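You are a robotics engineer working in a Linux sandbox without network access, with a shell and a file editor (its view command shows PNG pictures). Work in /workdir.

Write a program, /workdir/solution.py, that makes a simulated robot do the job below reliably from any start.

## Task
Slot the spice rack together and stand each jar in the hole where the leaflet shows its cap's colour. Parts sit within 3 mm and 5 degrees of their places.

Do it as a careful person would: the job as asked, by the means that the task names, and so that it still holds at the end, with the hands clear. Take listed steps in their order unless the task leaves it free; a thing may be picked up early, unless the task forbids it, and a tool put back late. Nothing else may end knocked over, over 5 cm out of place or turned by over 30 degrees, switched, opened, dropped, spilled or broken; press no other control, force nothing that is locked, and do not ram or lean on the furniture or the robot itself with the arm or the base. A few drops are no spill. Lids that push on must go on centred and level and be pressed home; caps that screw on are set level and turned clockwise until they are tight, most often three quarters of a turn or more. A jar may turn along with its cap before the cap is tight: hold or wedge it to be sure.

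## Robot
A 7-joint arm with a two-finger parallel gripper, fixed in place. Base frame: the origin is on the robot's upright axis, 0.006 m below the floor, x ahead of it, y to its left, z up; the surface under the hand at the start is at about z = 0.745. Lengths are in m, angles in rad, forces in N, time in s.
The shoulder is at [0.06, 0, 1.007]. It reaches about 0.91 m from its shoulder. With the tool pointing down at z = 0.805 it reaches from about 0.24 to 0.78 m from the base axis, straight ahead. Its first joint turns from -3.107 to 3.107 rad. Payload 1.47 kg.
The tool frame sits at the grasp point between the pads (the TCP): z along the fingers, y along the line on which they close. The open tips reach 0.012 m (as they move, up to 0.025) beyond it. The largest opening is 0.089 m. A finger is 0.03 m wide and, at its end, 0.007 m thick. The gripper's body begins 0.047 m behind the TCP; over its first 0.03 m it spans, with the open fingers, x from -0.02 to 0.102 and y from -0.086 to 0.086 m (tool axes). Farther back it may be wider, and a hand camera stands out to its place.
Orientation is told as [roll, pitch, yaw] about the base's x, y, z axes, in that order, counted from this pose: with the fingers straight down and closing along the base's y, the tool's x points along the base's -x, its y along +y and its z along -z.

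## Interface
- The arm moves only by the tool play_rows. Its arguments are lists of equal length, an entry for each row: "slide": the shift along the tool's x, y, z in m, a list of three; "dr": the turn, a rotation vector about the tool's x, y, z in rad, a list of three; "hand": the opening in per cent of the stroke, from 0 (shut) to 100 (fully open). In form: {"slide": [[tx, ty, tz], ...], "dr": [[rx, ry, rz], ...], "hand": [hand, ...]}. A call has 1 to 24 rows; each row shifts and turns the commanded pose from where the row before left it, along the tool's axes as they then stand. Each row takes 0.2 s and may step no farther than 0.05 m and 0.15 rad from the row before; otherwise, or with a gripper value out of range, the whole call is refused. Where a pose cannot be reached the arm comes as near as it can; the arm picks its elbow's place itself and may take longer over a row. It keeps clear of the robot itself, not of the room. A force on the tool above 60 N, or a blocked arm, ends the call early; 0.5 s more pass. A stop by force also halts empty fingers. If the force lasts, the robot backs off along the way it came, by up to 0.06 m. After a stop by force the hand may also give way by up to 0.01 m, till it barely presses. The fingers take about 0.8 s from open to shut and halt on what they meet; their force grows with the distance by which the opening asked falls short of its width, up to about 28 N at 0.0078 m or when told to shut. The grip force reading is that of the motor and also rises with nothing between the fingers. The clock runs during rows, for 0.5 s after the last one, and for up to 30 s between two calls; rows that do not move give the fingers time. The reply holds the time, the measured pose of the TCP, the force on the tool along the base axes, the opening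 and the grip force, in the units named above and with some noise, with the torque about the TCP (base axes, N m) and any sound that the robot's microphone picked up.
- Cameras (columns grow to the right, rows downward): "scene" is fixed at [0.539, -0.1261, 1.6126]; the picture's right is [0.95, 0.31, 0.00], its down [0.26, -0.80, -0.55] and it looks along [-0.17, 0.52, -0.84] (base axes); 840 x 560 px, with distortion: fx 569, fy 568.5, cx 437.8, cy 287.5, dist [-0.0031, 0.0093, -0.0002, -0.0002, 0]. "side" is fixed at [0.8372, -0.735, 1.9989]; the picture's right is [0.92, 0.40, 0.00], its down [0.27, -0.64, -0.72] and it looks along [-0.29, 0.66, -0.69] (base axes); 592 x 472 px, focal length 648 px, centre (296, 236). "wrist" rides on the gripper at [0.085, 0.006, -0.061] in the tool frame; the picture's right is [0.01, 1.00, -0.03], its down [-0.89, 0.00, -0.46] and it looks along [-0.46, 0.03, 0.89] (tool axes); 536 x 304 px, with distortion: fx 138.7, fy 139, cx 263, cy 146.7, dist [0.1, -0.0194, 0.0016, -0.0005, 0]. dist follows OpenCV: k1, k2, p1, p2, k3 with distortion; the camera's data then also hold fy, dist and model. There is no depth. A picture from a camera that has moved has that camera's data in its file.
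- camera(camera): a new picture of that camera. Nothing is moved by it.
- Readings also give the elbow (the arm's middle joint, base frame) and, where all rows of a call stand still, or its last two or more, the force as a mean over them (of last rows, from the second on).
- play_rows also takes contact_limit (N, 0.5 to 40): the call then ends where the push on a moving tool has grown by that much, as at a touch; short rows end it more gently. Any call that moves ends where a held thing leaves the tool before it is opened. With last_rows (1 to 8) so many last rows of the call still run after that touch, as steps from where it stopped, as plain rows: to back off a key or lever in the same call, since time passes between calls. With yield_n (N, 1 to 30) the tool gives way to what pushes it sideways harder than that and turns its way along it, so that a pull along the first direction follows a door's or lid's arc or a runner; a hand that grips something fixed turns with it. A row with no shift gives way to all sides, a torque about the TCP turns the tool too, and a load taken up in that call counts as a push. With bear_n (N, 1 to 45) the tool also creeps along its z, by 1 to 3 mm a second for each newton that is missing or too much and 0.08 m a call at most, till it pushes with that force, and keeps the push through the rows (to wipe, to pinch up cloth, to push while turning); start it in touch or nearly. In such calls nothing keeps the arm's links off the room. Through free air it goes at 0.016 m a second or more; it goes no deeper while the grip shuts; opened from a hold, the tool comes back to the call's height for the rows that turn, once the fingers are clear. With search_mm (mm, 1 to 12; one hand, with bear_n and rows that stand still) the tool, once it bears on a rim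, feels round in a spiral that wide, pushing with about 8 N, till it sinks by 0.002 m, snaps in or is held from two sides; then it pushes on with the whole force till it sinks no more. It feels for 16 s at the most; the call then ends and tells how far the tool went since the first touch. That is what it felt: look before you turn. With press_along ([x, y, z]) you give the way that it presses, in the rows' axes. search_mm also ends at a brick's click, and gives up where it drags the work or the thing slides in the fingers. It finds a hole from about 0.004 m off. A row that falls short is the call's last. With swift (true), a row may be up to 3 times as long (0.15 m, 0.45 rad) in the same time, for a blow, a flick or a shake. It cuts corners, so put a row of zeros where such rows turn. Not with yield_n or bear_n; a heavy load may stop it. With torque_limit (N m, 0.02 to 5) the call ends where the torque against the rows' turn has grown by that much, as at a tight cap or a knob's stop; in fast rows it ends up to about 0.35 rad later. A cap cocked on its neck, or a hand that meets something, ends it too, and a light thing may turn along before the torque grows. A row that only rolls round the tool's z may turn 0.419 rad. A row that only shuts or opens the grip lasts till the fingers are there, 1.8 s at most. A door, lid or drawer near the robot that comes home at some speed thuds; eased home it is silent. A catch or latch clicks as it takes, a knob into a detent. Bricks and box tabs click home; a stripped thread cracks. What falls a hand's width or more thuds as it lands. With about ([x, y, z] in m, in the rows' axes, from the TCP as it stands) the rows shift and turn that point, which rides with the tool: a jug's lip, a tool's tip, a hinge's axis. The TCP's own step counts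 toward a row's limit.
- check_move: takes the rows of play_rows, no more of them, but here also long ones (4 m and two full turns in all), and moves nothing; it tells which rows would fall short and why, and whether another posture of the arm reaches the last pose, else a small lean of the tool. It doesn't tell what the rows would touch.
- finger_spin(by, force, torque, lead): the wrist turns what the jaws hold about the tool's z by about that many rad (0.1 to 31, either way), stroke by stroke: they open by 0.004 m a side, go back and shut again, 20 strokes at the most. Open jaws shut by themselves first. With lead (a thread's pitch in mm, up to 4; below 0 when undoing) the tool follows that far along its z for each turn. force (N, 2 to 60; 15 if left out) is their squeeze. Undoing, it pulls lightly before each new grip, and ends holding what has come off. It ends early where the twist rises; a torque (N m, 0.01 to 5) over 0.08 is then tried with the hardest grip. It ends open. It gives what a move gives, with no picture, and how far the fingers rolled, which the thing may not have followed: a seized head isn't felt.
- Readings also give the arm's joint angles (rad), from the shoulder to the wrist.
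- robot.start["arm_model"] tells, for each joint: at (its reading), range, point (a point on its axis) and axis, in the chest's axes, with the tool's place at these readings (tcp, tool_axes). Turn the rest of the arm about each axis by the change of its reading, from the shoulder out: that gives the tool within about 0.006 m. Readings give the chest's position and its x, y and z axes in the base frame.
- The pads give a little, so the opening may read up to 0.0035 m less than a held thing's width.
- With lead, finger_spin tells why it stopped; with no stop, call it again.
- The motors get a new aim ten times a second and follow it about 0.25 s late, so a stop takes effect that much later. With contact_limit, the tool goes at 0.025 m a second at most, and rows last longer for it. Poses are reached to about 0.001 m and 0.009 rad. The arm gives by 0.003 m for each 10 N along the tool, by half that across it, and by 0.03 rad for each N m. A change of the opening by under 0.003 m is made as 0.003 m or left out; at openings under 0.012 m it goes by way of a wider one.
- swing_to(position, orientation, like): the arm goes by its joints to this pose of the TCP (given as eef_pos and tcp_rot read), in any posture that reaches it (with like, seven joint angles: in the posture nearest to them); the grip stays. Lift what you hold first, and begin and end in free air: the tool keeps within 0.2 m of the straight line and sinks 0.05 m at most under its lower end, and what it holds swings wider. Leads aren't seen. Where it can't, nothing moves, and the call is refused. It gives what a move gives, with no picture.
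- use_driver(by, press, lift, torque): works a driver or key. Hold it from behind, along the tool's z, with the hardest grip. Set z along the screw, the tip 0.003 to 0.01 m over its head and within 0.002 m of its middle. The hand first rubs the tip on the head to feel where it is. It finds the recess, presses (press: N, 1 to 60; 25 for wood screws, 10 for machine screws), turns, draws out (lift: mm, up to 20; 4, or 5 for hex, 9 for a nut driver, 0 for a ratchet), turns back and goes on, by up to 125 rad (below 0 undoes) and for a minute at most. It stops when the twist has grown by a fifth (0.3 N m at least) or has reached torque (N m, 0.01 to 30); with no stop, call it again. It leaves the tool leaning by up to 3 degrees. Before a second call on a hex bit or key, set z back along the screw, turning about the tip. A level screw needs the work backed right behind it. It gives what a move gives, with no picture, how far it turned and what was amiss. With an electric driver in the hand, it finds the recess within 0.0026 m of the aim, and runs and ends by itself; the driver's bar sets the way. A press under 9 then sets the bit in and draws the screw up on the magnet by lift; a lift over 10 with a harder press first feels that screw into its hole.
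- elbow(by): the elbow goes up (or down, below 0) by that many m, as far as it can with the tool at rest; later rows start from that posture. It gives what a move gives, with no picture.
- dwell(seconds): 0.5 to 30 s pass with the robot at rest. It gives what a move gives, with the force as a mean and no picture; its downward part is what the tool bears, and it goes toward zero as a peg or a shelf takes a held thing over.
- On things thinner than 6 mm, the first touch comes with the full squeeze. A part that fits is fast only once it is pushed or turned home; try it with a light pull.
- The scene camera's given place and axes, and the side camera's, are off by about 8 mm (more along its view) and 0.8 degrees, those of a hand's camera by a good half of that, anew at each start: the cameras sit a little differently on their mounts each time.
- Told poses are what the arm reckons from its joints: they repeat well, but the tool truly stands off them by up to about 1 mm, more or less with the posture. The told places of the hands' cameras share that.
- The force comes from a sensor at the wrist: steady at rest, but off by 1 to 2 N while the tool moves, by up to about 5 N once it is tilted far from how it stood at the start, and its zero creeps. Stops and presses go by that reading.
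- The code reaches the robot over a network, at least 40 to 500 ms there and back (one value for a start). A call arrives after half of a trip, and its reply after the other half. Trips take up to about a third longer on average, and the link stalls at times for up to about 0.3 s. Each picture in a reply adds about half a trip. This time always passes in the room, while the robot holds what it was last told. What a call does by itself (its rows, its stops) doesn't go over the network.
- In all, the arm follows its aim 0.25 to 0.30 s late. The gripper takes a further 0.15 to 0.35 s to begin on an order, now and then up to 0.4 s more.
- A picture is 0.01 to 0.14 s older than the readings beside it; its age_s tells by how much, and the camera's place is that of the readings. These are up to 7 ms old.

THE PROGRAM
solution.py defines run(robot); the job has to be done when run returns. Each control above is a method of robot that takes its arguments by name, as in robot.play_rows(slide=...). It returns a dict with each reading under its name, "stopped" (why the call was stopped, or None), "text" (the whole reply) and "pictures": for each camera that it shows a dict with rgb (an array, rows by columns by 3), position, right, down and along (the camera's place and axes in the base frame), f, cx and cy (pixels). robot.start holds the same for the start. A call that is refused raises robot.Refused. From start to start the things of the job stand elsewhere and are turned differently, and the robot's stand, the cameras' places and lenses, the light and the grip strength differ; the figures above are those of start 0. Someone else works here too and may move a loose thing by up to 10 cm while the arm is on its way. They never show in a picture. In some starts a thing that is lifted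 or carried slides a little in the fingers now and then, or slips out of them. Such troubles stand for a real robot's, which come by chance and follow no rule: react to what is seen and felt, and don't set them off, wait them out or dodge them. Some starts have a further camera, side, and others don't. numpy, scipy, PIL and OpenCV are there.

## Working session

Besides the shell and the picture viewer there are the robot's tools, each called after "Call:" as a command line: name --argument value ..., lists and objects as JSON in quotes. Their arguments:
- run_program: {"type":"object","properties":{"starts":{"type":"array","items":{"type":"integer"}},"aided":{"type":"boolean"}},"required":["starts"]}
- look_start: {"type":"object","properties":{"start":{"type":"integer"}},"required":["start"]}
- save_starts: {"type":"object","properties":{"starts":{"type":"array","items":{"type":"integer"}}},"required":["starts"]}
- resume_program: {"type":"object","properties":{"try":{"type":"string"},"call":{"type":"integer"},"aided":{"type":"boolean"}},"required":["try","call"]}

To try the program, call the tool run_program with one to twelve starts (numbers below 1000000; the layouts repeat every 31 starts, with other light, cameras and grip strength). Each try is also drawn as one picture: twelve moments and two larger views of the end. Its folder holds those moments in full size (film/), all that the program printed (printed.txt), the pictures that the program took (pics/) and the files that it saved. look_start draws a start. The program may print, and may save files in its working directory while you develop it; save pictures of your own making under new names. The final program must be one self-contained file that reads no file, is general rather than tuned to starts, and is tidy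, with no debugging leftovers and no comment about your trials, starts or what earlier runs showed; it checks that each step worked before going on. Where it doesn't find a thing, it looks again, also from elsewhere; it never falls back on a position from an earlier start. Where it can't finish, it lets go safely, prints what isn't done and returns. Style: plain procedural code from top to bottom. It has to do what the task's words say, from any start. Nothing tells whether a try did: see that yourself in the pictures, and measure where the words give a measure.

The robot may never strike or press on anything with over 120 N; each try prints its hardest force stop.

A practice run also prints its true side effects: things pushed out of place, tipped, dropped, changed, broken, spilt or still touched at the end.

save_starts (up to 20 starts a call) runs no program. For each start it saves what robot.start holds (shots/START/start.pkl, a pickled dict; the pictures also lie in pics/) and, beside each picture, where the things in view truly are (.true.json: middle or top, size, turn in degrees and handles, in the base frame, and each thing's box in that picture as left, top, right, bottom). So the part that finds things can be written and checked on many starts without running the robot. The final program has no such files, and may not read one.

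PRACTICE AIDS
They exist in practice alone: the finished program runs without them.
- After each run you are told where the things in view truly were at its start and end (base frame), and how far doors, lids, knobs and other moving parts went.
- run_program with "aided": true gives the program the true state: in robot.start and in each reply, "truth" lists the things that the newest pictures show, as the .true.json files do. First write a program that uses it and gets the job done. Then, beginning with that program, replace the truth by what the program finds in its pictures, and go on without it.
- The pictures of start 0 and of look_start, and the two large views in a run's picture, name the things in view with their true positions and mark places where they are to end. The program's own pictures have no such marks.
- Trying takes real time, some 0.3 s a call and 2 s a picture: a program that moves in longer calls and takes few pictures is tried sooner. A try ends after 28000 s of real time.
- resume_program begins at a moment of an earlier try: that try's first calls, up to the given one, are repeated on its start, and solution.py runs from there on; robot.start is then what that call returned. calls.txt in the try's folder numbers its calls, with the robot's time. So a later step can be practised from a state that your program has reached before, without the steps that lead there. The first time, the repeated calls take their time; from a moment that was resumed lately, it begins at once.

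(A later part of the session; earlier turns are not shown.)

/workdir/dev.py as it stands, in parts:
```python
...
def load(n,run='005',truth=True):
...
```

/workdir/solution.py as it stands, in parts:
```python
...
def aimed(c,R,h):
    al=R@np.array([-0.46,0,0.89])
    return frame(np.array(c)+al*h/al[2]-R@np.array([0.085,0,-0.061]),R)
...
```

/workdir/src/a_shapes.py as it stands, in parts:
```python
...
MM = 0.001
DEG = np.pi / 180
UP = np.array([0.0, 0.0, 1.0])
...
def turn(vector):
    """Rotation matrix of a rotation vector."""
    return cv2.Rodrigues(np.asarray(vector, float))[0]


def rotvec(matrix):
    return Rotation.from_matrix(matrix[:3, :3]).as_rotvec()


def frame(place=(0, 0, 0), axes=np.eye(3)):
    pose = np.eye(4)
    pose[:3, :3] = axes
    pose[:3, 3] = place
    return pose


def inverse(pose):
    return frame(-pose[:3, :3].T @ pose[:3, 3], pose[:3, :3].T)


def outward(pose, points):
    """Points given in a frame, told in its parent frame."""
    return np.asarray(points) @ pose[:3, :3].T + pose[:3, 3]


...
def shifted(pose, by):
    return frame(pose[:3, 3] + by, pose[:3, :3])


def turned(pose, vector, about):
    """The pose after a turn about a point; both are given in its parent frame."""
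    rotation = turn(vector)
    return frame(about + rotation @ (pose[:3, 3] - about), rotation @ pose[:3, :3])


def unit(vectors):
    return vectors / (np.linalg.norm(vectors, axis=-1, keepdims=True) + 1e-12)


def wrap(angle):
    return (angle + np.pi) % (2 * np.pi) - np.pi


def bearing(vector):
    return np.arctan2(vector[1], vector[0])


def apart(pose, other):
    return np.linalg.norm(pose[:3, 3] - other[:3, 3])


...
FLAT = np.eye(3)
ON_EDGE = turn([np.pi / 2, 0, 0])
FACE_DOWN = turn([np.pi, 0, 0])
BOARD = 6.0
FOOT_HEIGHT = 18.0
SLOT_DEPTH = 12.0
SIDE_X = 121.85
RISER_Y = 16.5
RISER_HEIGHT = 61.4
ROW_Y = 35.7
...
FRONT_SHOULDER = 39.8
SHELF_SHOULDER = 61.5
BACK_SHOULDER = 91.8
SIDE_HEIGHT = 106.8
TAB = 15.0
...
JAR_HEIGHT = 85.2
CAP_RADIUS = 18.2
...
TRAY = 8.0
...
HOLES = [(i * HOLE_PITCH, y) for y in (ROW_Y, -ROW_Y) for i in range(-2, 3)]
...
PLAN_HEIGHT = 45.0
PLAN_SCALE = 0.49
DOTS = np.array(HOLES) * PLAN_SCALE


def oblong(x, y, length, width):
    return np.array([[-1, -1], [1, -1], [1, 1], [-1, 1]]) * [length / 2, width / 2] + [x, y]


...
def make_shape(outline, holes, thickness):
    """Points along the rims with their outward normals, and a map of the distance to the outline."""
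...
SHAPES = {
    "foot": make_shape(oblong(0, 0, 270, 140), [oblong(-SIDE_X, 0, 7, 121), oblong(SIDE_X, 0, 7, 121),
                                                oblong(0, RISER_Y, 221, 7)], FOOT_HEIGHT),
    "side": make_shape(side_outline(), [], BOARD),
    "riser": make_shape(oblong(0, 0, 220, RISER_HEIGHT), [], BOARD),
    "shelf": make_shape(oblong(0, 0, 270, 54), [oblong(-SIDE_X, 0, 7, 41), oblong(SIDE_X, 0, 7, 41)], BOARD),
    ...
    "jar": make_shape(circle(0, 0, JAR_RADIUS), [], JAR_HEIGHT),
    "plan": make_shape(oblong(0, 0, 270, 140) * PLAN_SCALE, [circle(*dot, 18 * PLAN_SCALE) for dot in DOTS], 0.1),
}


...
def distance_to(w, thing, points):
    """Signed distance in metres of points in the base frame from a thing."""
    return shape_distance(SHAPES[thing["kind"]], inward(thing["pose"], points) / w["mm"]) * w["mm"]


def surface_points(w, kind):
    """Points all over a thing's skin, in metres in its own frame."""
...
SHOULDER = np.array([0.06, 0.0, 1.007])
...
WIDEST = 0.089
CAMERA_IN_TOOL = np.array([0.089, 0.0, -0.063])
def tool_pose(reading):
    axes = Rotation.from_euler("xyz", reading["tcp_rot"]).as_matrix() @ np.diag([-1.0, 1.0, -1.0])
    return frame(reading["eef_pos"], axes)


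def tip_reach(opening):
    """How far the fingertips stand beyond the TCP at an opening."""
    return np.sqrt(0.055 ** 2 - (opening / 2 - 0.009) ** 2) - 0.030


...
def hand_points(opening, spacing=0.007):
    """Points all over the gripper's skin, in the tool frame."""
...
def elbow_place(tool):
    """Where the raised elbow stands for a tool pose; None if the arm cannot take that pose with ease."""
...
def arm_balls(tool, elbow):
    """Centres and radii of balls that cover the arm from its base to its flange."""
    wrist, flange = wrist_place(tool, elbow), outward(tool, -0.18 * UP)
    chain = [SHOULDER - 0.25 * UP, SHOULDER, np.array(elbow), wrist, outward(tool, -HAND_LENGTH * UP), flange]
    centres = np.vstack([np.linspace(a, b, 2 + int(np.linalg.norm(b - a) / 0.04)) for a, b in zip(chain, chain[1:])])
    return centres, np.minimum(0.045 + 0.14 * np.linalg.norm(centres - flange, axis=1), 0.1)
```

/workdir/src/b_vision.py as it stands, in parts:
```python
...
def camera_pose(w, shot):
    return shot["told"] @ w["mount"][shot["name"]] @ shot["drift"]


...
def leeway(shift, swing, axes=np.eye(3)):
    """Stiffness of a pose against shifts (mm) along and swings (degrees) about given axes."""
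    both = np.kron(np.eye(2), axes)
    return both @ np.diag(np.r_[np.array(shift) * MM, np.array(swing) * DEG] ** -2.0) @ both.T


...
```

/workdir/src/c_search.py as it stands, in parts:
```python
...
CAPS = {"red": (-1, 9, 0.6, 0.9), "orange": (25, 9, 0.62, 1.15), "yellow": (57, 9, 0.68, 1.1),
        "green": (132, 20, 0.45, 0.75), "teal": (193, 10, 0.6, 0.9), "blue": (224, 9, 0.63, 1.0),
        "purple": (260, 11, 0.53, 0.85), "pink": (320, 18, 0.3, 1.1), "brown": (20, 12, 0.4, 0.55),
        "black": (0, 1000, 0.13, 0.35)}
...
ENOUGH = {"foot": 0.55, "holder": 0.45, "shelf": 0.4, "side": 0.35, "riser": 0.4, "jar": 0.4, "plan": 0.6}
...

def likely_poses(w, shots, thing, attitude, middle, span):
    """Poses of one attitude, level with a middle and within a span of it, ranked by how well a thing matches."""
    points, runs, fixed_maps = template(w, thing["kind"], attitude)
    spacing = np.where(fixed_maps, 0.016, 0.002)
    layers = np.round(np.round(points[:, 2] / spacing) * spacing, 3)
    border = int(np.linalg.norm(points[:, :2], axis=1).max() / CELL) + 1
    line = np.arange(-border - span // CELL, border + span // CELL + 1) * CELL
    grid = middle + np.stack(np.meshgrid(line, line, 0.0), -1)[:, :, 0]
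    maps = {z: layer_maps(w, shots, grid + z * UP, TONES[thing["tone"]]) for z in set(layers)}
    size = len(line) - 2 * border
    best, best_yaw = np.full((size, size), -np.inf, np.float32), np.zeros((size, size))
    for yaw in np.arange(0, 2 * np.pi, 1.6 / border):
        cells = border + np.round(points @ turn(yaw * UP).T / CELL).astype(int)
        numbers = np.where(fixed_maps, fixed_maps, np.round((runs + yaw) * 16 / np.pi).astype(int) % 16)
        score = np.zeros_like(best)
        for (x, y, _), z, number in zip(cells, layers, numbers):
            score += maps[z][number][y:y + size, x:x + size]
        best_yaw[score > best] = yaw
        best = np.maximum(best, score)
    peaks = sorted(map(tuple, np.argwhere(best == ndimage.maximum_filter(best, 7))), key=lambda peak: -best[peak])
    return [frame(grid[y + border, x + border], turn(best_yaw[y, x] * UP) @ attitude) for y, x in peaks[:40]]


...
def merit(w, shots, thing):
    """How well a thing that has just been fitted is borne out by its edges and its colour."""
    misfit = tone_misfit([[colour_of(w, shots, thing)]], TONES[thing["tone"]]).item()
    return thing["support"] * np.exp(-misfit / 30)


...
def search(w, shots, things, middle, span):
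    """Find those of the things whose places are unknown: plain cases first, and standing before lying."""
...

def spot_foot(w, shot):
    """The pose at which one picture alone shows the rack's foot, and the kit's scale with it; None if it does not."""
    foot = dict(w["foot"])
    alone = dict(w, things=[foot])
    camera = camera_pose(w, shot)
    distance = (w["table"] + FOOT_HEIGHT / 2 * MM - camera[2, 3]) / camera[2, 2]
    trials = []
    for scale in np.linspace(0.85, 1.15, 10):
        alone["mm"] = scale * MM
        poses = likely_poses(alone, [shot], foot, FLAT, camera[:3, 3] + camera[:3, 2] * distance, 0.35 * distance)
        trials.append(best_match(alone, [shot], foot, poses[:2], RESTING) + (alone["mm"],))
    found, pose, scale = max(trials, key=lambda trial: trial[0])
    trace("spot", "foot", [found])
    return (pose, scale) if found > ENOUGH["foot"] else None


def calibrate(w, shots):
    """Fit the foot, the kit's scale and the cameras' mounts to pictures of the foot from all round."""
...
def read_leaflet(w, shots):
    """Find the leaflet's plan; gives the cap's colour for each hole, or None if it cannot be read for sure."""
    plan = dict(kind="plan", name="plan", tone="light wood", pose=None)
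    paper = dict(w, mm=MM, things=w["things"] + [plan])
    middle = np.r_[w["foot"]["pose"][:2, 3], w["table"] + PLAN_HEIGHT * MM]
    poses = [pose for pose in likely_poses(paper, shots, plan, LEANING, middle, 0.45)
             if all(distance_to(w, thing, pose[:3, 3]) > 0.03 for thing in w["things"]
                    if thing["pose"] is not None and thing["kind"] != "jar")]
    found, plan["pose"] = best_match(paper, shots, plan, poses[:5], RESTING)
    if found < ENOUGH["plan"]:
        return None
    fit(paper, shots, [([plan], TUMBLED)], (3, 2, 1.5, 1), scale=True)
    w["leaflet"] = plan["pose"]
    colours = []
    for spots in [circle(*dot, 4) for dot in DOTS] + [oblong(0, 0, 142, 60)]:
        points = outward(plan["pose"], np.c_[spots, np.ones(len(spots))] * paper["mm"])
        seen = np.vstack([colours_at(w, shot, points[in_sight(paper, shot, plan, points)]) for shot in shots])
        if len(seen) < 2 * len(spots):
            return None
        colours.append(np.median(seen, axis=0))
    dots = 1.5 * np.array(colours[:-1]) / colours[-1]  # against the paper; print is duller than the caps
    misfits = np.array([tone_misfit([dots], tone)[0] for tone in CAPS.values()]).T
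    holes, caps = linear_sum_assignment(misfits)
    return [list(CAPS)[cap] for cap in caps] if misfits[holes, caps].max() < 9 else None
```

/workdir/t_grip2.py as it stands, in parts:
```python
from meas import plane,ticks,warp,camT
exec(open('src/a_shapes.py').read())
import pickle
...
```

View /workdir/v/a.png

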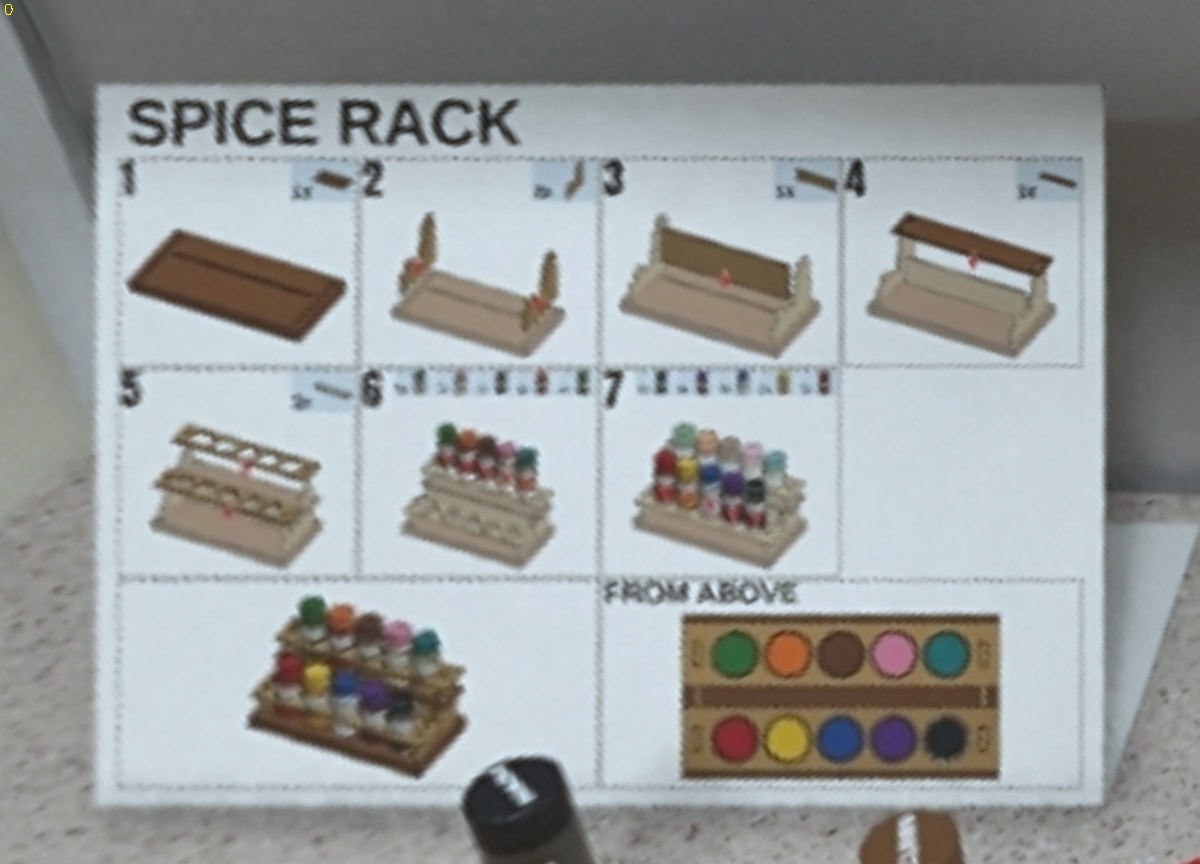

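```bash
cd /workdir && python3 - <<'E'
s=open('src/a_shapes.py').read()
s=s.replace('''for dot in DOTS], 0.1),
''','''for dot in DOTS], 0.1),
    "leaflet": make_shape(oblong(0, 0, 460, 330), [], 4),
''')
s=s.replace('''PLAN_SCALE = 0.49
''','''PLAN_SCALE = 0.49
PLAN_TO_MIDDLE = np.array([-100.0, 105.0, 0.0])
''')
open('src/a_shapes.py','w').write(s)
s=open('src/c_search.py').read()
s=s.replace('''    w["leaflet"] = plan["pose"]
''','''    w["leaflet"]["pose"] = plan["pose"] @ frame(PLAN_TO_MIDDLE * paper["mm"])
''')
open('src/c_search.py','w').write(s)
E
cat > src/d_motion.py <<'E'


# ---------------------------------------------------------------- moving the arm

AIM_SLACK = np.array([0.6 * MM] * 3 + [0.3 * DEG] * 3)


def facing(heading, pitch=0.0):
    """Tool axes with the fingers down and the camera's side to a heading; the pitch leans the fingers that way."""
    return turn(heading * UP) @ FACE_DOWN @ turn([0, pitch, 0])


def to_polar(pose):
    """A tool pose as azimuth, radius and height about the shoulder, heading against that azimuth, and lean."""
    axes, out = pose[:3, :3] @ FACE_DOWN, pose[:3, 3] - SHOULDER
    heading = np.arctan2(axes[1, 0] - axes[0, 1], axes[0, 0] + axes[1, 1])
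    return np.r_[bearing(out), np.hypot(out[0], out[1]), pose[2, 3], wrap(heading - bearing(out)),
                 rotvec(turn(-heading * UP) @ axes)]


def from_polar(azimuth, radius, height, heading, *lean):
    place = np.r_[SHOULDER[:2] + radius * np.array([np.cos(azimuth), np.sin(azimuth)]), height]
    return frame(place, turn((azimuth + heading) * UP) @ turn(lean or (0, 0, 0)) @ FACE_DOWN)


def arc(start, end):
    """Poses from one to another round the shoulder, which keeps the wrist within its range."""
    a, b = to_polar(start), to_polar(end)
    way = b - a
    length = np.linalg.norm([way[0] * max(a[1], b[1]), way[1], way[2]])
    angle = abs(way[0] + way[3]) + np.linalg.norm(way[4:])
    return [from_polar(*polar) for polar in np.linspace(a, b, 2 + int(max(length / 0.04, angle / 0.14)))[1:]]


def straight(start, end, stride=0.03):
    """Poses from one to another along a straight line."""
    swing, shift = rotvec(end @ inverse(start)), end[:3, 3] - start[:3, 3]
    shares = np.linspace(0, 1, 2 + int(max(np.linalg.norm(shift), 0.25 * np.linalg.norm(swing)) / stride))[1:]
    return [frame(start[:3, 3] + share * shift, turn(share * swing) @ start[:3, :3]) for share in shares]


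def note_reply(w, reply, aim):
    """Keep the readings and the commanded pose, and notice a load that is gone."""
    w["now"], tool = reply, tool_pose(reply)
    ahead = np.clip(np.r_[aim[:3, 3] - tool[:3, 3], rotvec(aim @ inverse(tool))], -AIM_SLACK, AIM_SLACK)
    w["aim"] = frame(tool[:3, 3] + ahead[:3], turn(ahead[3:]) @ tool[:3, :3])
    if w["held"] is not None:
        w["held"]["pose"] = tool @ w["grip"]
        if reply["gripper_width"] < 1.5 * MM:
            lost, w["held"] = w["held"], None
            raise RuntimeError(f"the {lost['name']} has slipped out of the fingers")


def play(w, poses, **options):
    """Run the tool through poses and let it settle. Gives False if the robot stopped on the way."""
    poses = poses + poses[-1:] * 2
    for first in range(0, len(poses), 24):
        rows = poses[first:first + 24]
        steps = [inverse(a) @ b for a, b in zip([w["aim"]] + rows, rows)]
        reply = w["robot"].play_rows(slide=[step[:3, 3].tolist() for step in steps],
                                     dr=[rotvec(step).tolist() for step in steps],
                                     hand=[100 * float(w["opening"] / WIDEST)] * len(rows), **options)
        note_reply(w, reply, rows[-1])
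        if reply["stopped"] or apart(w["aim"], rows[-1]) > 0.01:
            return False
    return True


def move(w, poses):
    if not play(w, poses):
        raise RuntimeError(f"the arm did not get where it was sent ({w['now']['stopped'] or 'out of reach'})")


def creep(w, goal, push):
    """Go slowly towards a pose. Gives False if something pushes back with that many newtons first."""
    return play(w, straight(w["aim"], goal, 0.004), contact_limit=push)


def rise(w, height):
    move(w, straight(w["aim"], shifted(w["aim"], height * UP), 0.015))


def set_jaws(w, opening):
    w["opening"] = min(opening, WIDEST)
    play(w, [w["aim"]] * 3)


def obstacles(w, but=None):
    return [thing for thing in w["things"] + [w["leaflet"]]
            if thing["pose"] is not None and thing is not w["held"] and thing is not but]


def room(w, things, points, radii=0.0):
    """The least distance of points, or of balls round them, from things; no more than 5 cm is told."""
    low, high = points.min(0), points.max(0)
    gaps = [0.05]
    for thing in things:
        place, size = thing["pose"][:3, 3], np.abs(thing["pose"][:3, :3]) @ SHAPES[thing["kind"]]["half"] * w["mm"]
        if np.all(np.abs(np.clip(place, low, high) - place) < size + np.max(radii) + 0.05):
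            gaps.append(np.min(distance_to(w, thing, points) - radii))
    return min(gaps)


def arm_fits(w, things, tool):
    """Whether the arm reaches a tool pose with its links well clear of the table and of things."""
    elbow = elbow_place(tool)
    if elbow is None:
        return False
    centres, radii = arm_balls(tool, elbow)
    over_table = np.hypot(*(centres - SHOULDER).T[:2]) > 0.15
    return room(w, things, centres, radii) > 0.005 and np.all((centres[:, 2] - radii)[over_table] > w["table"] + 0.02)


def travel(w, goal):
    """Go to a tool pose: up, across at the least height that clears everything, and down."""
    things, body = obstacles(w), hand_points(w["now"]["gripper_width"], 0.012)
    if w["held"] is not None:
        body = np.vstack([body, outward(w["grip"], surface_points(w, w["held"]["kind"]))])
    start = w["aim"]
    for height in max(start[2, 3], goal[2, 3]) + np.arange(0, 0.3, 0.02):
        first, last = [shifted(pose, (height - pose[2, 3]) * UP) for pose in (start, goal)]
        across = arc(first, last)
        if all(outward(pose, body)[:, 2].min() > w["table"] + 0.04 and room(w, things, outward(pose, body)) > 0.018
               and (elbow_place(pose) is None or arm_fits(w, things, pose)) for pose in [first] + across):
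            move(w, straight(start, first) + [first] + across + [last] + straight(last, goal))
            return
    raise RuntimeError("there is no free way for the arm")


def ease_elbow(w):
    """Go to a pose that leaves the table in view, and bring the elbow back over the forearm."""
    azimuth = to_polar(w["aim"])[0]
    travel(w, from_polar(azimuth, 0.33, 1.08, 0))
    if abs(w["now"]["joint angles"][2]) > 0.3:
        reply = w["robot"].swing_to(position=w["now"]["eef_pos"], orientation=w["now"]["tcp_rot"],
                                    like=[azimuth, -0.5, 0, 2.2, 0, 1.4, 0])
        note_reply(w, reply, tool_pose(reply))


# ---------------------------------------------------------------- looking

ROUND_THE_FOOT = [(2.3, 0, 0.24), (1.5, 0.45, 0.26), (1.2, -0.1, 0.23), (0, 0.3, 0.26),
                  (0, -0.1, 0.23), (-1.2, -0.1, 0.23), (-1.5, 0.45, 0.26), (-2.3, 0, 0.24)]
OVER_THE_TABLE = [(0.27, -0.1, 0), (0.25, 0.08, 0), (0, -0.14, 0), (-0.28, -0.06, 0)]


def look(w, cameras=CAMERAS):
    return [make_shot(w, name, w["robot"].camera(camera=name)["pictures"][name]) for name in cameras]


def look_at(w, point, heading, pitch, height, cameras=("wrist",)):
    """Take pictures with the hand's camera aimed at a point from a height, or from as near there as the arm gets."""
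    axes = facing(bearing(point - SHOULDER) + heading, pitch)
    sight = axes @ w["sight"]
    polar = to_polar(frame(point + sight * height / sight[2] - axes @ CAMERA_IN_TOOL, axes))
    polar[1] = max(polar[1], 0.33)
    hand = hand_points(WIDEST, 0.012)
    while polar[1] > 0.34 and (elbow_place(from_polar(*polar + [0, 0.01, 0.04, 0, 0, 0, 0])) is None
                               or room(w, obstacles(w), outward(from_polar(*polar), hand)) < 0.025):
        polar += [0, -0.01, 0.003, 0, 0, 0, 0]
    w["opening"] = WIDEST
    travel(w, from_polar(*polar))
    return look(w, cameras)


def find_foot(w):
    """Find the rack's foot roughly, first from the fixed camera, then from the hand's."""
    shot = make_shot(w, "scene", w["robot"].start["pictures"]["scene"])
    w["middle"] = view_middle(w, shot)
    for heading in (None, 0.0, 1.2, -1.2):
        if heading is None:
            ease_elbow(w)
        for shot in look(w, ["scene"]) if heading is None else look_at(w, w["middle"], heading, 0.3, 0.42, CAMERAS):
            spot = spot_foot(w, shot)
            if spot:
                w["middle"] = spot[0][:3, 3]
                return
    raise RuntimeError("the rack's foot is not to be seen")


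def survey(w):
    """Look at the table from all round: fit the cameras, find all things and read the leaflet."""
    for thing in w["things"]:
        thing["pose"] = None
    find_foot(w)
    shots = look(w, ["scene"])
    for heading, pitch, height in ROUND_THE_FOOT:
        shots += look_at(w, w["middle"], heading, pitch, height)
    if not calibrate(w, shots):
        raise RuntimeError("the pictures of the rack's foot do not agree")
    for point in outward(w["foot"]["pose"], OVER_THE_TABLE):
        shots += look_at(w, point, 0, 0.25, 0.32)
    search(w, shots, w["things"], w["middle"], 0.45)
    fit(w, shots, [([thing], RESTING) for thing in obstacles(w, w["leaflet"])], (2, 1.5, 1, 1), CAMERAS, True)
    w["table"] = w["foot"]["pose"][2, 3] - FOOT_HEIGHT / 2 * w["mm"]
    w["survey"], w["order"] = shots, read_leaflet(w, shots)
    if w["order"] is None:
        raise RuntimeError("the leaflet's plan cannot be read")


def rack(w):
    """The foot and the boards that have been slotted into it."""
    return [thing for thing in w["things"] if thing["home"] is not None and thing["kind"] != "jar"]


def refit(w, shots, things, stiffness, reaches=(6, 4, 2, 1)):
    """Fit a rigid group anew. Gives False, and leaves it as it was, if the pictures do not bear it out."""
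    before = [thing["pose"] for thing in things]
    fit(w, shots, [(things, stiffness)], reaches)
    merits = [merit(w, shots, thing) / ENOUGH[thing["kind"]] for thing in things]
    trace("refit", things[0]["name"], np.round(merits, 2), [thing["shown"] for thing in things], np.round((inverse(before[0]) @ things[0]["pose"])[:3, 3] / MM, 1), np.round(rotvec(inverse(before[0]) @ things[0]["pose"]) / DEG, 1))
    if np.average(merits, weights=[thing["shown"] + 1 for thing in things]) > 0.9:
        return True
    for thing, pose in zip(things, before):
        thing["pose"] = pose
    return False


def follow_rack(w, shots):
    """Measure where the rack now stands; the jars in it go along."""
    before = w["foot"]["pose"]
    if not refit(w, shots, rack(w), LEVEL):
        raise RuntimeError("the rack is not where it was")
    for jar in w["things"]:
        if jar["kind"] == "jar" and jar["home"] is not None:
            jar["pose"] = w["foot"]["pose"] @ inverse(before) @ jar["pose"]


def look_round(w, point):
    """Look at a point from several sides and find anew every loose thing that is not where it was."""
    ease_elbow(w)
    shots = look(w, ["scene"])
    point = np.r_[point[:2], w["table"]]
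    tours = [[(point, heading, pitch, 0.3) for heading, pitch in [(-1.5, 0), (0, 0.1), (0, 0.5), (1.5, 0)]],
             [(spot, 0, 0.25, 0.34) for spot in outward(w["foot"]["pose"], OVER_THE_TABLE)]]
    loose = [thing for thing in w["things"] if thing["home"] is None]
    for tour in tours:
        for view in tour:
            shots += look_at(w, *view)
        for thing in loose:
            if thing["pose"] is not None and not refit(w, shots, [thing], RESTING) and thing["shown"] > 60:
                thing["pose"] = None
        search(w, shots, [thing for thing in loose if thing["pose"] is None], w["middle"], 0.5)
        if all(thing["pose"] is not None for thing in loose):
            return
E
cat > src/e_task.py <<'E'


# ---------------------------------------------------------------- choosing a grasp

def twins(kind):
    """The turns after which a thing looks the same."""
    if kind == "jar":
        return [frame(axes=turn(angle * DEG * UP)) for angle in range(0, 360, 10)]
    half_turns = [] if kind == "side" else np.eye(3) * np.pi
    return [np.eye(4)] + [frame(axes=turn(vector)) for vector in half_turns]


def grasp_styles(w, kind):
    """Ways to hold a thing, the best first: its pose in the tool frame, and its width between the jaws."""
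    if kind == "jar":
        upright, width = FLAT, 2 * CAP_RADIUS
        spots = [(0, JAR_HEIGHT / 2 - depth, pitch) for pitch, depth in
                 [(0, 25), (0, 7), (0, 4), (20, 12), (-20, 12), (35, 12), (45, 12), (55, 12), (-30, 15), (70, 15), (80, 15)]]
    elif kind == "side":
        upright, width = ON_EDGE, BOARD
        spots = [(27, 20, pitch) for pitch in (0, 20, -20, 35)]
    elif kind == "riser":
        upright, width = ON_EDGE, BOARD
        spots = [(x, 12, pitch) for pitch in (0, 20, -20) for x in (0, 30, -30)]
    else:
        upright, width = FLAT, 54
        spots = [(x, 2, pitch) for pitch in (0, 15) for x in (0, 22, -22, 45, -45)]
    width *= w["mm"]
    pinch = frame((tip_reach(width) - 0.01) * UP)
    return [(pinch @ inverse(frame(np.array([x, 0, z]) * w["mm"], facing(heading, pitch * DEG))) @ frame(axes=upright), width)
            for x, z, pitch in spots for heading in ([0, np.pi] if kind == "side" else [0])]


def best_hold(w, thing, pose, style, slack):
    """Of the tool poses that hold a thing at a pose in one style, the one with the most room: (room, tool pose)."""
    grip, width = style
    things, hand = obstacles(w, thing), np.vstack([hand_points(width), hand_points(min(width + slack, WIDEST))])
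    floor = outward(pose, surface_points(w, thing["kind"]))[:, 2].min()
    floor = min(floor, w["table"] + TRAY * w["mm"])
    best = (-1.0, None)
    for twin in twins(thing["kind"]):
        tool = pose @ twin @ inverse(grip)
        heading = abs(to_polar(tool)[3])
        if tool[2, 2] < 0 and abs(tool[2, 1]) < 0.2 and heading < 3.0 and arm_fits(w, things, tool) and arm_fits(w, things, shifted(tool, 0.1 * UP)):
            points = outward(tool, hand)
            gap = min(room(w, things, points), room(w, things, points + 0.02 * UP), 3 * (points[:, 2].min() - floor), 0.012)
            best = max(best, (gap - 0.0002 * heading ** 2 - 0.02 * abs(tool[2, 1]), tool), key=lambda hold: hold[0])
    return best


def choose_grasp(w, thing, goals):
    """A style, a margin for the open jaws, and tool poses to take a thing and to bring it to one of the goals."""
    best = (-1.0, None)
    for rank, style in enumerate(grasp_styles(w, thing["kind"])):
        holds = [best_hold(w, thing, thing["pose"], style, slack) + (slack,) for slack in (0.02, 0.008)]
        gap, take, slack = holds[0] if holds[0][0] > 0.005 else holds[1]
        for goal in goals if gap > 0 else []:
            gap_there, leave = best_hold(w, thing, goal, style, RELEASE)
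            worth = min(gap, gap_there, 0.005) - 0.0003 * rank
            if gap_there > -0.002 and worth > best[0]:
                best = (worth, (style, slack, take, leave))
                trace("grasp", thing["name"], rank, round(gap / MM, 1), round(gap_there / MM, 1), slack, np.round(to_polar(take), 2), np.round(to_polar(leave), 2))
            if min(gap, gap_there) > 0.005:
                return best[1]
    return best[1]


# ---------------------------------------------------------------- taking and placing

RELEASE = 0.005


def lowest(w, thing):
    return outward(thing["pose"], surface_points(w, thing["kind"]))[:, 2].min()


def pick_up(w, thing, style, slack, tool):
    """Look at a thing from just above, grip it and lift it clear."""
    grip, width = style
    hold = inverse(thing["pose"]) @ tool
    height = 2 * (thing["pose"][2, 3] - lowest(w, thing))
    tips = outward(tool, hand_points(width))[:, 2].min()
    w["opening"] = min(width + slack, WIDEST)
    travel(w, shifted(tool, (lowest(w, thing) + height + 0.03 - tips) * UP))
    if not refit(w, look(w), [thing], LEVEL):
        raise RuntimeError(f"the {thing['name']} is not where it was")
    if thing["kind"] == "jar" and thing["pose"][2, 2] > 0.9:
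        thing["pose"][:3, :3] = (tool @ inverse(hold))[:3, :3]
    tool = thing["pose"] @ hold
    above = shifted(tool, (w["aim"][2, 3] - tool[2, 3] - 0.01) * UP)
    if not play(w, straight(w["aim"], above, 0.005) + straight(above, tool, 0.005), contact_limit=3):
        if apart(w["aim"], tool) > 0.002:
            raise RuntimeError(f"the fingers met something beside the {thing['name']}")
    set_jaws(w, 0)
    trace("gripped", w["now"]["gripper_width"], width, w["now"]["ft_force"], w["now"]["moment"])
    if abs(w["now"]["gripper_width"] + 0.001 - width) > 0.0035:
        set_jaws(w, width + slack)
        raise RuntimeError(f"the fingers did not close on the {thing['name']}")
    w["held"], w["grip"] = thing, inverse(tool_pose(w["now"])) @ tool @ grip
    w["grip"][1, 3] = grip[1, 3]
    rise(w, 0.04)


def measure_grip(w, shots):
    """See how the load really lies in the fingers."""
    tool = tool_pose(w["now"])
    if not refit(w, shots, [w["held"]], leeway([4, 0.3, 4], [0.3, 4, 0.2], tool[:3, :3]), (8, 5, 3, 1.5, 1)):
        raise RuntimeError(f"the {w['held']['name']} has shifted too far in the fingers")
    w["grip"] = inverse(tool) @ w["held"]["pose"]


def home_pose(w, home):
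    return w["foot"]["pose"] @ frame(home[:3, 3] * w["mm"], home[:3, :3])


def nearest_twin(kind, pose, like):
    """The pose, turned without changing its looks so as to lie as nearly like another as it can."""
    if kind == "jar":
        axes = pose[:3, :3].T @ like[:3, :3]
        return pose @ frame(axes=turn(np.arctan2(axes[1, 0] - axes[0, 1], axes[0, 0] + axes[1, 1]) * UP))
    return max((pose @ twin for twin in twins(kind)), key=lambda twin: np.sum(twin[:3, :3] * like[:3, :3]))


def with_ends_shifted(pose, ends, first, second):
    """A pose after two of its points have been shifted, the second as far as their fixed distance allows."""
    before, after = unit(ends[1] - ends[0]), unit(ends[1] + second - ends[0] - first)
    return shifted(turned(pose, np.cross(before, after), ends[1]), second)


PECKS = [0.36 * MM * np.sqrt(k) * np.array([np.cos(2.4 * k), np.sin(2.4 * k), 0]) for k in range(20)]


def feel_in(w, above, below, spread):
    """Lower the load from one pose to another, with small sideways changes till it goes in; gives the change."""
    for k, peck in enumerate(PECKS):
        peck = peck * spread
        move(w, straight(w["aim"], above(peck) @ inverse(w["grip"]), 0.01))
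        went = creep(w, below(peck) @ inverse(w["grip"]), 1.5)
        trace("peck", k, went, np.round((w["held"]["pose"] - below(0 * peck))[:3, 3] @ w["foot"]["pose"][:3, :3] / MM, 1), np.round(rotvec(w["held"]["pose"] @ inverse(below(0 * peck))) @ w["foot"]["pose"][:3, :3] / DEG, 2), w["now"]["ft_force"], w["now"]["moment"])
        if went:
            return peck
    return None


def slot_in(w, goal, depth):
    """Slot the held board into the rack, one end after the other."""
    thing = w["held"]
    half = SHAPES[thing["kind"]]["half"]
    end = [SIDE_X, 0, 0] if thing["kind"] in ("shelf", "holder") else [half[0], 0, 0]
    ends = outward(goal, np.outer([1, -1], end) * w["mm"])
    ends[:, 2] = lowest(w, dict(thing, pose=goal))
    if (ends[0] - ends[1]) @ w["aim"][:3, 0] < 0:
        ends = ends[::-1]
    lift = lambda millimetres: (depth + millimetres * MM) * UP
    first = feel_in(w, lambda peck: with_ends_shifted(goal, ends, peck + lift(3), peck + lift(12)),
                    lambda peck: with_ends_shifted(goal, ends, peck + lift(-5), peck + lift(4)), 1)
    if first is None:
        return False
    second = feel_in(w, lambda peck: with_ends_shifted(goal, ends, first + lift(-5), first + peck + lift(3)),
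                     lambda peck: with_ends_shifted(goal, ends, first + lift(-8), first + peck + lift(-5)), 1)
    if second is None:
        return False
    creep(w, with_ends_shifted(goal, ends, first - 0.004 * UP, first + second - 0.004 * UP) @ inverse(w["grip"]), 5)
    return True


def put_in(w, home, tool, depth):
    """Bring the load over its place in the rack, lower it in and let go."""
    thing = w["held"]
    travel(w, shifted(tool, (depth + 0.022) * UP))
    shots = look(w)
    measure_grip(w, shots)
    follow_rack(w, shots)
    goal = nearest_twin(thing["kind"], home_pose(w, home), thing["pose"])
    if thing["kind"] == "jar":
        went = feel_in(w, lambda peck: shifted(goal, peck + (depth + 0.003) * UP), lambda peck: shifted(goal, peck + (depth - 0.008) * UP), 2)
        if went is not None:
            creep(w, shifted(goal, went - 0.004 * UP) @ inverse(w["grip"]), 3)
    else:
        slot_in(w, goal, depth)
    trace("down", np.round((thing["pose"] - goal)[:3, 3] / MM, 1), w["now"]["ft_force"], w["now"]["moment"])
    w["held"] = None
    set_jaws(w, w["now"]["gripper_width"] + RELEASE)
    rise(w, 0.07)
    thing["home"] = home
    thing["pose"] = goal


def inspect(w, thing):
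    if thing["kind"] == "jar":
        shots = look(w)
    else:
        shots = []
        for x in (-0.1, 0.1):
            shots += look_at(w, outward(w["foot"]["pose"], [x, 0, 0.04]), 0, 0.1, 0.2)
        shots += look(w, ["scene"])
    follow_rack(w, shots)
    for part in rack(w)[1:] if thing["kind"] != "jar" else [thing]:
        refit(w, shots, [part], TUMBLED, (4, 2, 1.5, 1))
        goal = nearest_twin(part["kind"], home_pose(w, part["home"]), part["pose"])
        trace("sits", part["name"], np.round((part["pose"] - goal)[:3, 3] @ w["foot"]["pose"][:3, :3] / MM, 1), np.round(rotvec(part["pose"] @ inverse(goal)) @ w["foot"]["pose"][:3, :3] / DEG, 1))


def steps(w):
    """The leaflet's steps: what goes where in the foot's frame, and how deep it is slotted in."""
    floor = FOOT_HEIGHT / 2 - SLOT_DEPTH
    across = turn(np.pi / 2 * UP) @ ON_EDGE
    todo = [("side", frame([x, 0, floor + SIDE_HEIGHT / 2], across), SLOT_DEPTH) for x in (-SIDE_X, SIDE_X)]
    todo += [("riser", frame([0, RISER_Y, floor + RISER_HEIGHT / 2], ON_EDGE), SLOT_DEPTH),
             ("shelf", frame([0, ROW_Y, floor + SHELF_SHOULDER + BOARD / 2]), SIDE_HEIGHT - SHELF_SHOULDER),
             ("holder", frame([0, -ROW_Y, floor + FRONT_SHOULDER + BOARD / 2]), TAB),
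             ("holder", frame([0, ROW_Y, floor + BACK_SHOULDER + BOARD / 2]), TAB)]
    for colour, (x, y) in zip(w["order"], HOLES):
        bottom = floor + SHELF_SHOULDER + BOARD if y > 0 else FOOT_HEIGHT / 2
        rim = floor + (BACK_SHOULDER if y > 0 else FRONT_SHOULDER) + BOARD
        todo.append((f"{colour} jar", frame([x, y, bottom + JAR_HEIGHT / 2]), rim - bottom))
    return todo


def do_step(w, name, home, depth):
    thing = [thing for thing in w["things"] if thing["name"] == name and thing["home"] is None][0]
    style, slack, take, leave = choose_grasp(w, thing, [home_pose(w, home)])
    pick_up(w, thing, style, slack, take)
    put_in(w, home, leave, depth * w["mm"])
    inspect(w, thing)


def new_world(robot):
    boards = [("foot", "dark wood"), ("holder", "light wood"), ("holder", "light wood"), ("riser", "light wood"),
              ("side", "light wood"), ("side", "light wood"), ("shelf", "dark wood")]
    things = [dict(kind=kind, name=kind, tone=tone, pose=None, home=None) for kind, tone in boards]
    things += [dict(kind="jar", name=f"{tone} jar", tone=tone, pose=None, home=None) for tone in CAPS]
    things[0]["home"] = np.eye(4)
    tool = tool_pose(robot.start)
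    return dict(robot=robot, now=robot.start, aim=tool, opening=WIDEST, held=None, grip=None, mm=MM, table=0.745,
                sight=robot.start["pictures"]["wrist"]["along"] @ tool[:3, :3], middle=tool[:3, 3],
                mount={name: np.eye(4) for name in CAMERAS}, things=things, foot=things[0],
                leaflet=dict(kind="leaflet", pose=None), order=None, survey=[])


def run(robot):
    w = new_world(robot)
    survey(w)
    for step in steps(w):
        do_step(w, *step)
E
python3 - <<'E'
s=open('/workdir/src/c_search.py').read()
s=s.replace('''    camera = camera_pose(w, shot)
    distance = (w["table"] + FOOT_HEIGHT / 2 * MM - camera[2, 3]) / camera[2, 2]
    trials''','''    middle = view_middle(w, shot) + FOOT_HEIGHT / 2 * MM * UP
    span = 0.35 * np.linalg.norm(middle - shot["told"][:3, 3])
    trials''').replace("camera[:3, 3] + camera[:3, 2] * distance, 0.35 * distance)","middle, span)")
s=s.replace('''def spot_foot(''','''def view_middle(w, shot):
    """The point at the table's height on which a camera is aimed."""
    camera = camera_pose(w, shot)
    return camera[:3, 3] + camera[:3, 2] * (w["table"] - camera[2, 3]) / camera[2, 2]


def spot_foot(''')
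open('/workdir/src/c_search.py','w').write(s)
E
cat > harness.py <<'E'


# ---- development harness
import pickle as _pk, os as _os, time as _tm
np.set_printoptions(suppress=True, linewidth=200, precision=3)
_D = dict(calls=0, shots=0, step=0, t0=_tm.time(), log=None)
def trace(*a):
    if a[0] == 'match' and a[1] == 'foot': return
    if _D['log'] is None: _D['log'] = open('trace.txt', 'w')
    print('[%d]' % _D['calls'], *a, file=_D['log'], flush=True)
class _Rb:
    def __init__(s, r): s.r = r; s.start = r.start; s.Refused = r.Refused
    def __getattr__(s, n):
        def f(**k):
            _D['calls'] += 1
            return getattr(s.r, n)(**k)
        return f
def _slim(w):
    d = {k: v for k, v in w.items() if k not in ('robot', 'survey')}
    d['now'] = {k: v for k, v in w['now'].items() if k != 'pictures'}
    return d
_make_shot = make_shot
def make_shot(w, name, picture):
    _pk.dump((_slim(w), name, picture), open('shot%03d.pkl' % _D['calls'], 'wb'))
    s = _make_shot(w, name, picture); s['file'] = _os.path.abspath('shot%03d.pkl' % _D['calls'])
    return s
_do_step = do_step
def do_step(w, *a):
    _D['step'] += 1
    if _D['step'] < _D.get('first', 0) or _D['step'] > LAST: return True
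    _pk.dump((_slim(w), _D['calls'], [s['file'] for s in w['survey']]), open('step%02d.pkl' % _D['step'], 'wb'))
    trace('STEP', _D['step'], a[0], 'real %.0f cpu %.0f sim %.0f' % (_tm.time() - _D['t0'], _tm.process_time(), w['now']['time']), w['now']['joint angles'])
    return _do_step(w, *a)
_run = run
def run(robot):
    global new_world, survey
    rb = _Rb(robot)
    if RESUME:
        w, _D['calls'], files = _pk.load(open('/workdir/runs/%s/step%02d.pkl' % RESUME, 'rb'))
        w['robot'] = rb; _D['first'] = RESUME[1]
        w['survey'] = [dict(_make_shot(*_pk.load(open(f, 'rb'))), file=f) for f in files]
        new_world = lambda r: w
        survey = lambda w: None
    _run(rb)
    trace('END', 'real %.0f cpu %.0f' % (_tm.time() - _D['t0'], _tm.process_time()))
E
cat > build.sh <<'E'
#!/bin/bash
# build.sh final | build.sh dev [LAST] [TRY STEP]
cd /workdir
if [ "$1" = final ]; then cat src/*.py | grep -v '^ *trace(' > solution.py
else
cat src/*.py harness.py > solution.py
echo "LAST = ${2:-99}" >> solution.py
if [ -n "$3" ]; then echo "RESUME = ('$3', $4)" >> solution.py
python3 -c "import pickle;print('resume at call',pickle.load(open('runs/$3/step%02d.pkl'%$4,'rb'))[1])"
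else echo "RESUME = None" >> solution.py; fi
fi
python3 -c "import solution"; rm -rf __pycache__
E
chmod +x build.sh; ./build.sh dev 6
```

```text
(no output)
```

Call:
run_program --starts '[1]'

```text
start 1: the program ran to its end; ended at 344 s after 171 calls; force stops 0; side effects: none; picture: runs/008_start1/film.png
truly, at the start (base frame, m): spice rack foot middle [0.333, 0.508, 0.744], turned -48.0 degrees; stepped side middle [0.092, 0.535, 0.794], turned 133.0 degrees; jar holder middle [0.053, 0.687, 0.754], turned -134.0 degrees; stepped side middle [0.196, 0.633, 0.794], turned 133.0 degrees; jar holder middle [0.178, 0.37, 0.754], turned -48.0 degrees; riser board middle [0.22, 0.405, 0.773], turned 129.0 degrees; step shelf middle [0.108, 0.627, 0.754], turned 50.0 degrees; basil jar middle [0.295, 0.236, 0.784], turned -124.0 degrees; chilli jar middle [0.394, 0.118, 0.776], turned -115.0 degrees; cumin jar middle [0.539, 0.486, 0.776], turned 68.0 degrees; garlic jar middle [0.482, 0.422, 0.784], turned 78.0 degrees; ginger jar middle [0.432, 0.301, 0.784], turned -36.0 degrees; paprika jar middle [0.607, 0.393, 0.776], turned 26.0 degrees; turmeric jar middle [0.385, 0.333, 0.784], turned 66.0 degrees; salt jar middle [0.403, 0.224, 0.784], turned -38.0 degrees; sumac jar middle [0.357, 0.268, 0.784], turned 174.0 degrees
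truly, at the end (base frame, m): spice rack foot middle [0.334, 0.509, 0.744], turned -48.0 degrees; stepped side middle [0.255, 0.595, 0.793], turned -48.0 degrees; jar holder middle [0.309, 0.487, 0.783], turned -48.0 degrees; stepped side middle [0.412, 0.423, 0.793], turned -48.0 degrees; jar holder middle [0.359, 0.533, 0.832], turned -48.0 degrees; riser board middle [0.345, 0.519, 0.771], turned 132.0 degrees; step shelf middle [0.359, 0.532, 0.804], turned 132.0 degrees; basil jar middle [0.295, 0.236, 0.784], turned -124.0 degrees; chilli jar middle [0.394, 0.118, 0.776], turned -115.0 degrees; cumin jar middle [0.539, 0.486, 0.776], turned 68.0 degrees; garlic jar middle [0.482, 0.422, 0.784], turned 78.0 degrees; ginger jar middle [0.432, 0.301, 0.784], turned -36.0 degrees; paprika jar middle [0.607, 0.393, 0.776], turned 26.0 degrees; turmeric jar middle [0.385, 0.333, 0.784], turned 66.0 degrees; salt jar middle [0.403, 0.224, 0.784], turned -38.0 degrees; sumac jar middle [0.357, 0.268, 0.784], turned 174.0 degrees
```

```bash
cd /workdir
grep -v -e match -e spot -e refit runs/008_start1/trace.txt | cut -c1-170
```

```text
[19] cal agree [0.09, np.float64(0.9144330483806217)]
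[27] STEP 1 side real 99 cpu 47 sim 71 [1.868, 0.819, -0.663, 1.018, 0.524, 1.192, -0.209]
[27] grasp side 0 10.9 11.9 0.02 [ 1.54  0.52  0.83  2.34 -0.    0.   -0.  ] [ 1.23  0.65  0.83 -0.5  -0.   -0.    0.  ]
[33] gripped 0.0056 0.005708129648914066 [-0.6, 0.4, 0.5] [-0.01, 0.0, 0.02]
[40] peck 0 True [-0.3  0.4 -0.5] [-0.05  0.19 -0.02] [-0.5, 0.1, 0.0] [-0.02, -0.06, 0.0]
[42] peck 0 False [-0.8  0.1  1.5] [-0.64 -0.15 -0.01] [-0.5, 0.2, 0.2] [-0.03, -0.06, 0.0]
[44] peck 1 False [0.1 0.8 2.4] [-1.73  0.14  0.04] [-0.2, 0.1, 0.0] [0.0, -0.02, 0.0]
[46] peck 2 True [0.6 0.2 0.4] [-0.12 -0.15  0.28] [-0.7, 0.3, 0.2] [0.0, -0.05, -0.02]
[47] down [0.8 0.8 1.4] [-0.2, 0.0, 0.7] [-0.07, -0.02, -0.01]
[54] sits side [-0.4  0.6 -0.1] [-0.   0.4  0.2]
[54] STEP 2 side real 175 cpu 48 sim 143 [1.655, 0.496, -0.883, 1.766, 0.468, 0.998, -0.307]
[54] grasp side 0 10.7 12.0 0.02 [ 1.38  0.63  0.83  2.51  0.   -0.   -0.  ] [ 0.87  0.57  0.83 -0.13 -0.   -0.    0.  ]
[60] gripped 0.0056 0.005708129648914066 [-0.2, 0.1, 0.5] [-0.05, -0.02, 0.01]
[67] peck 0 True [ 0.1 -0.2 -0.7] [-0.05  0.19  0.22] [-0.3, 0.3, 0.4] [-0.05, -0.03, 0.01]
[69] peck 0 False [0.4 1.2 2. ] [-1.45  0.02  0.12] [-0.3, 0.4, 0.2] [-0.06, -0.04, 0.0]
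[71] peck 1 True [0.1 0.9 0.5] [-0.02 -0.1  -0.11] [-0.4, -0.4, -0.2] [-0.04, 0.0, 0.04]
[72] down [0.6 0.9 0.2] [-0.3, -0.5, 0.7] [-0.04, -0.04, 0.04]
[79] sits side [-0.6  0.5 -0.2] [-0.5  0.5  0. ]
[79] sits side [0.  0.5 0.2] [-0.3  0.2  0. ]
[79] STEP 3 riser real 228 cpu 48 sim 188 [1.632, 0.471, -0.848, 1.777, 0.428, 0.981, -0.276]
[79] grasp riser 0 11.8 11.7 0.02 [1.19 0.44 0.8  1.05 0.   0.   0.  ] [ 1.07  0.59  0.8   1.24 -0.    0.   -0.  ]
[84] gripped 0.0056 0.005708129648914066 [-0.2, 0.1, 0.3] [0.0, 0.01, 0.02]
[90] peck 0 True [0.4 0.1 0.2] [-0.17  0.08  0.02] [-0.1, -0.1, 0.2] [-0.03, -0.02, 0.01]
[92] peck 0 True [0.2 0.  0.1] [-0.23 -0.12  0.02] [-0.2, 0.2, 0.1] [-0.02, 0.0, 0.01]
[93] down [ 0.1 -0.   1.7] [-0.5, 0.1, 0.8] [0.02, 0.01, 0.02]
[100] sits riser [-0.3  0.1 -0.7] [ 0.8 -0.2  0.1]
[100] sits side [-0.6  0.6 -0.6] [-0.7  0.5 -0. ]
[100] sits side [-0.1  1.2  0.1] [0.2 0.3 0.1]
[100] STEP 4 shelf real 270 cpu 49 sim 224 [1.707, 0.515, -0.948, 1.778, 0.511, 0.998, -0.335]
[100] grasp shelf 0 7.3 4.0 0.02 [ 1.49  0.63  0.77 -0.63  0.    0.    0.  ] [ 1.06  0.61  0.82  1.25 -0.    0.   -0.  ]
[105] gripped 0.0512 0.051373166840226595 [-0.3, 0.6, 0.6] [-0.05, -0.05, 0.02]
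[111] peck 0 True [ 0.5  0.9 -0.9] [0.2  0.33 0.03] [-0.4, 0.1, 0.0] [-0.01, -0.04, 0.02]
[113] peck 0 True [-0.8  0.2 -0.5] [-0.21  0.22  0.08] [-0.3, 0.2, -0.2] [-0.02, -0.02, 0.02]
[114] down [ 0.7  1.2 28.7] [-0.4, -0.1, -0.1] [0.02, -0.03, 0.01]
[121] sits riser [-0.3  0.1 -0.7] [0.4 0.1 0. ]
[121] sits side [-0.4 -0.2 -0.3] [-0.3 -0.  -0.2]
[121] sits side [0.1 0.3 0.3] [-0.3  0.2  0. ]
[121] sits shelf [2.  0.6 0.9] [-1.8  0.   0.1]
[121] STEP 5 holder real 306 cpu 50 sim 261 [1.473, 0.405, -0.646, 1.785, 0.298, 0.944, -0.195]
[121] grasp holder 0 6.2 1.4 0.02 [ 1.58  0.69  0.77 -0.78 -0.    0.    0.  ] [ 1.1   0.55  0.8   1.21 -0.    0.    0.  ]
[126] gripped 0.0512 0.051373166840226595 [-0.3, 0.3, 0.5] [-0.02, -0.04, 0.02]
[132] peck 0 True [-0.   0.7  0.3] [-0.15 -0.13  0.33] [-0.3, 0.1, 0.3] [-0.02, -0.01, 0.01]
[134] peck 0 False [-0.2  1.1  3.8] [ 0.13 -0.98  0.05] [-0.2, 0.2, 0.6] [-0.07, -0.04, 0.02]
[136] peck 1 False [-0.3  0.7  3.2] [ 0.02 -1.15 -0.07] [-0.4, 0.0, 0.5] [-0.05, -0.01, -0.02]
[138] peck 2 False [-0.   1.2  3.9] [ 0.13 -1.09 -0.07] [-0.3, 0.0, 0.0] [-0.01, -0.02, 0.01]
[140] peck 3 False [0.  1.3 3. ] [ 0.02 -1.26  0.05] [-0.4, 0.2, 0.7] [-0.07, -0.05, 0.01]
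[142] peck 4 True [-0.1  0.4  0.2] [ 0.13 -0.29 -0.35] [-0.2, 0.1, 0.4] [-0.02, 0.01, 0.01]
[143] down [0.  1.3 1. ] [-0.2, -0.2, 1.0] [-0.04, 0.03, 0.01]
[150] sits holder [-0.4  0.2  0.5] [0.1 0.  0.1]
[150] sits riser [-0.4 -0.  -0.7] [ 0.8 -0.2  0.2]
[150] sits side [-0.4 -0.6  0.1] [-1.  -0.1 -0.5]
[150] sits side [ 0.7 -0.1  0.8] [-1.  -0.2  0. ]
[150] sits shelf [-0.2  0.1  0.6] [ 0.3 -0.1  0.2]
[150] STEP 6 holder real 357 cpu 51 sim 308 [1.435, 0.394, -0.6, 1.791, 0.281, 0.932, -0.183]
[150] grasp holder 0 7.5 11.7 0.02 [ 1.26  0.39  0.77  1.05 -0.    0.   -0.  ] [ 1.06  0.61  0.85  1.25 -0.    0.   -0.  ]
[155] gripped 0.0512 0.051373166840226595 [0.1, 0.0, 0.7] [-0.01, 0.05, 0.01]
[161] peck 0 True [-0.4  0.3  0.4] [ 0.2   0.34 -0.02] [-0.1, 0.3, 0.2] [-0.05, 0.01, 0.02]
[163] peck 0 True [-0.2  0.3  0.2] [-0.09  0.06 -0.03] [0.1, 0.2, 0.2] [-0.04, 0.04, 0.01]
[164] down [0.3 0.6 0.8] [-0.2, 0.0, 0.9] [-0.03, 0.05, 0.04]
[171] sits holder [-0.  -0.2  0.3] [ 0.2  0.  -0. ]
[171] sits holder [-0.1  0.2  0.5] [-0.5 -0.1  0. ]
[171] sits riser [-0.5 -0.1 -0.7] [0.3 0.1 0.3]
[171] sits side [-0.6 -0.7  3.7] [-1.6 -0.4 -0.5]
[171] sits side [ 0.7 -0.5  0.9] [-0.7 -0.1 -0. ]
[171] sits shelf [ 1.3 -0.2  0.3] [-0.4 -0.   0. ]
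[171] END real 399 cpu 52
```

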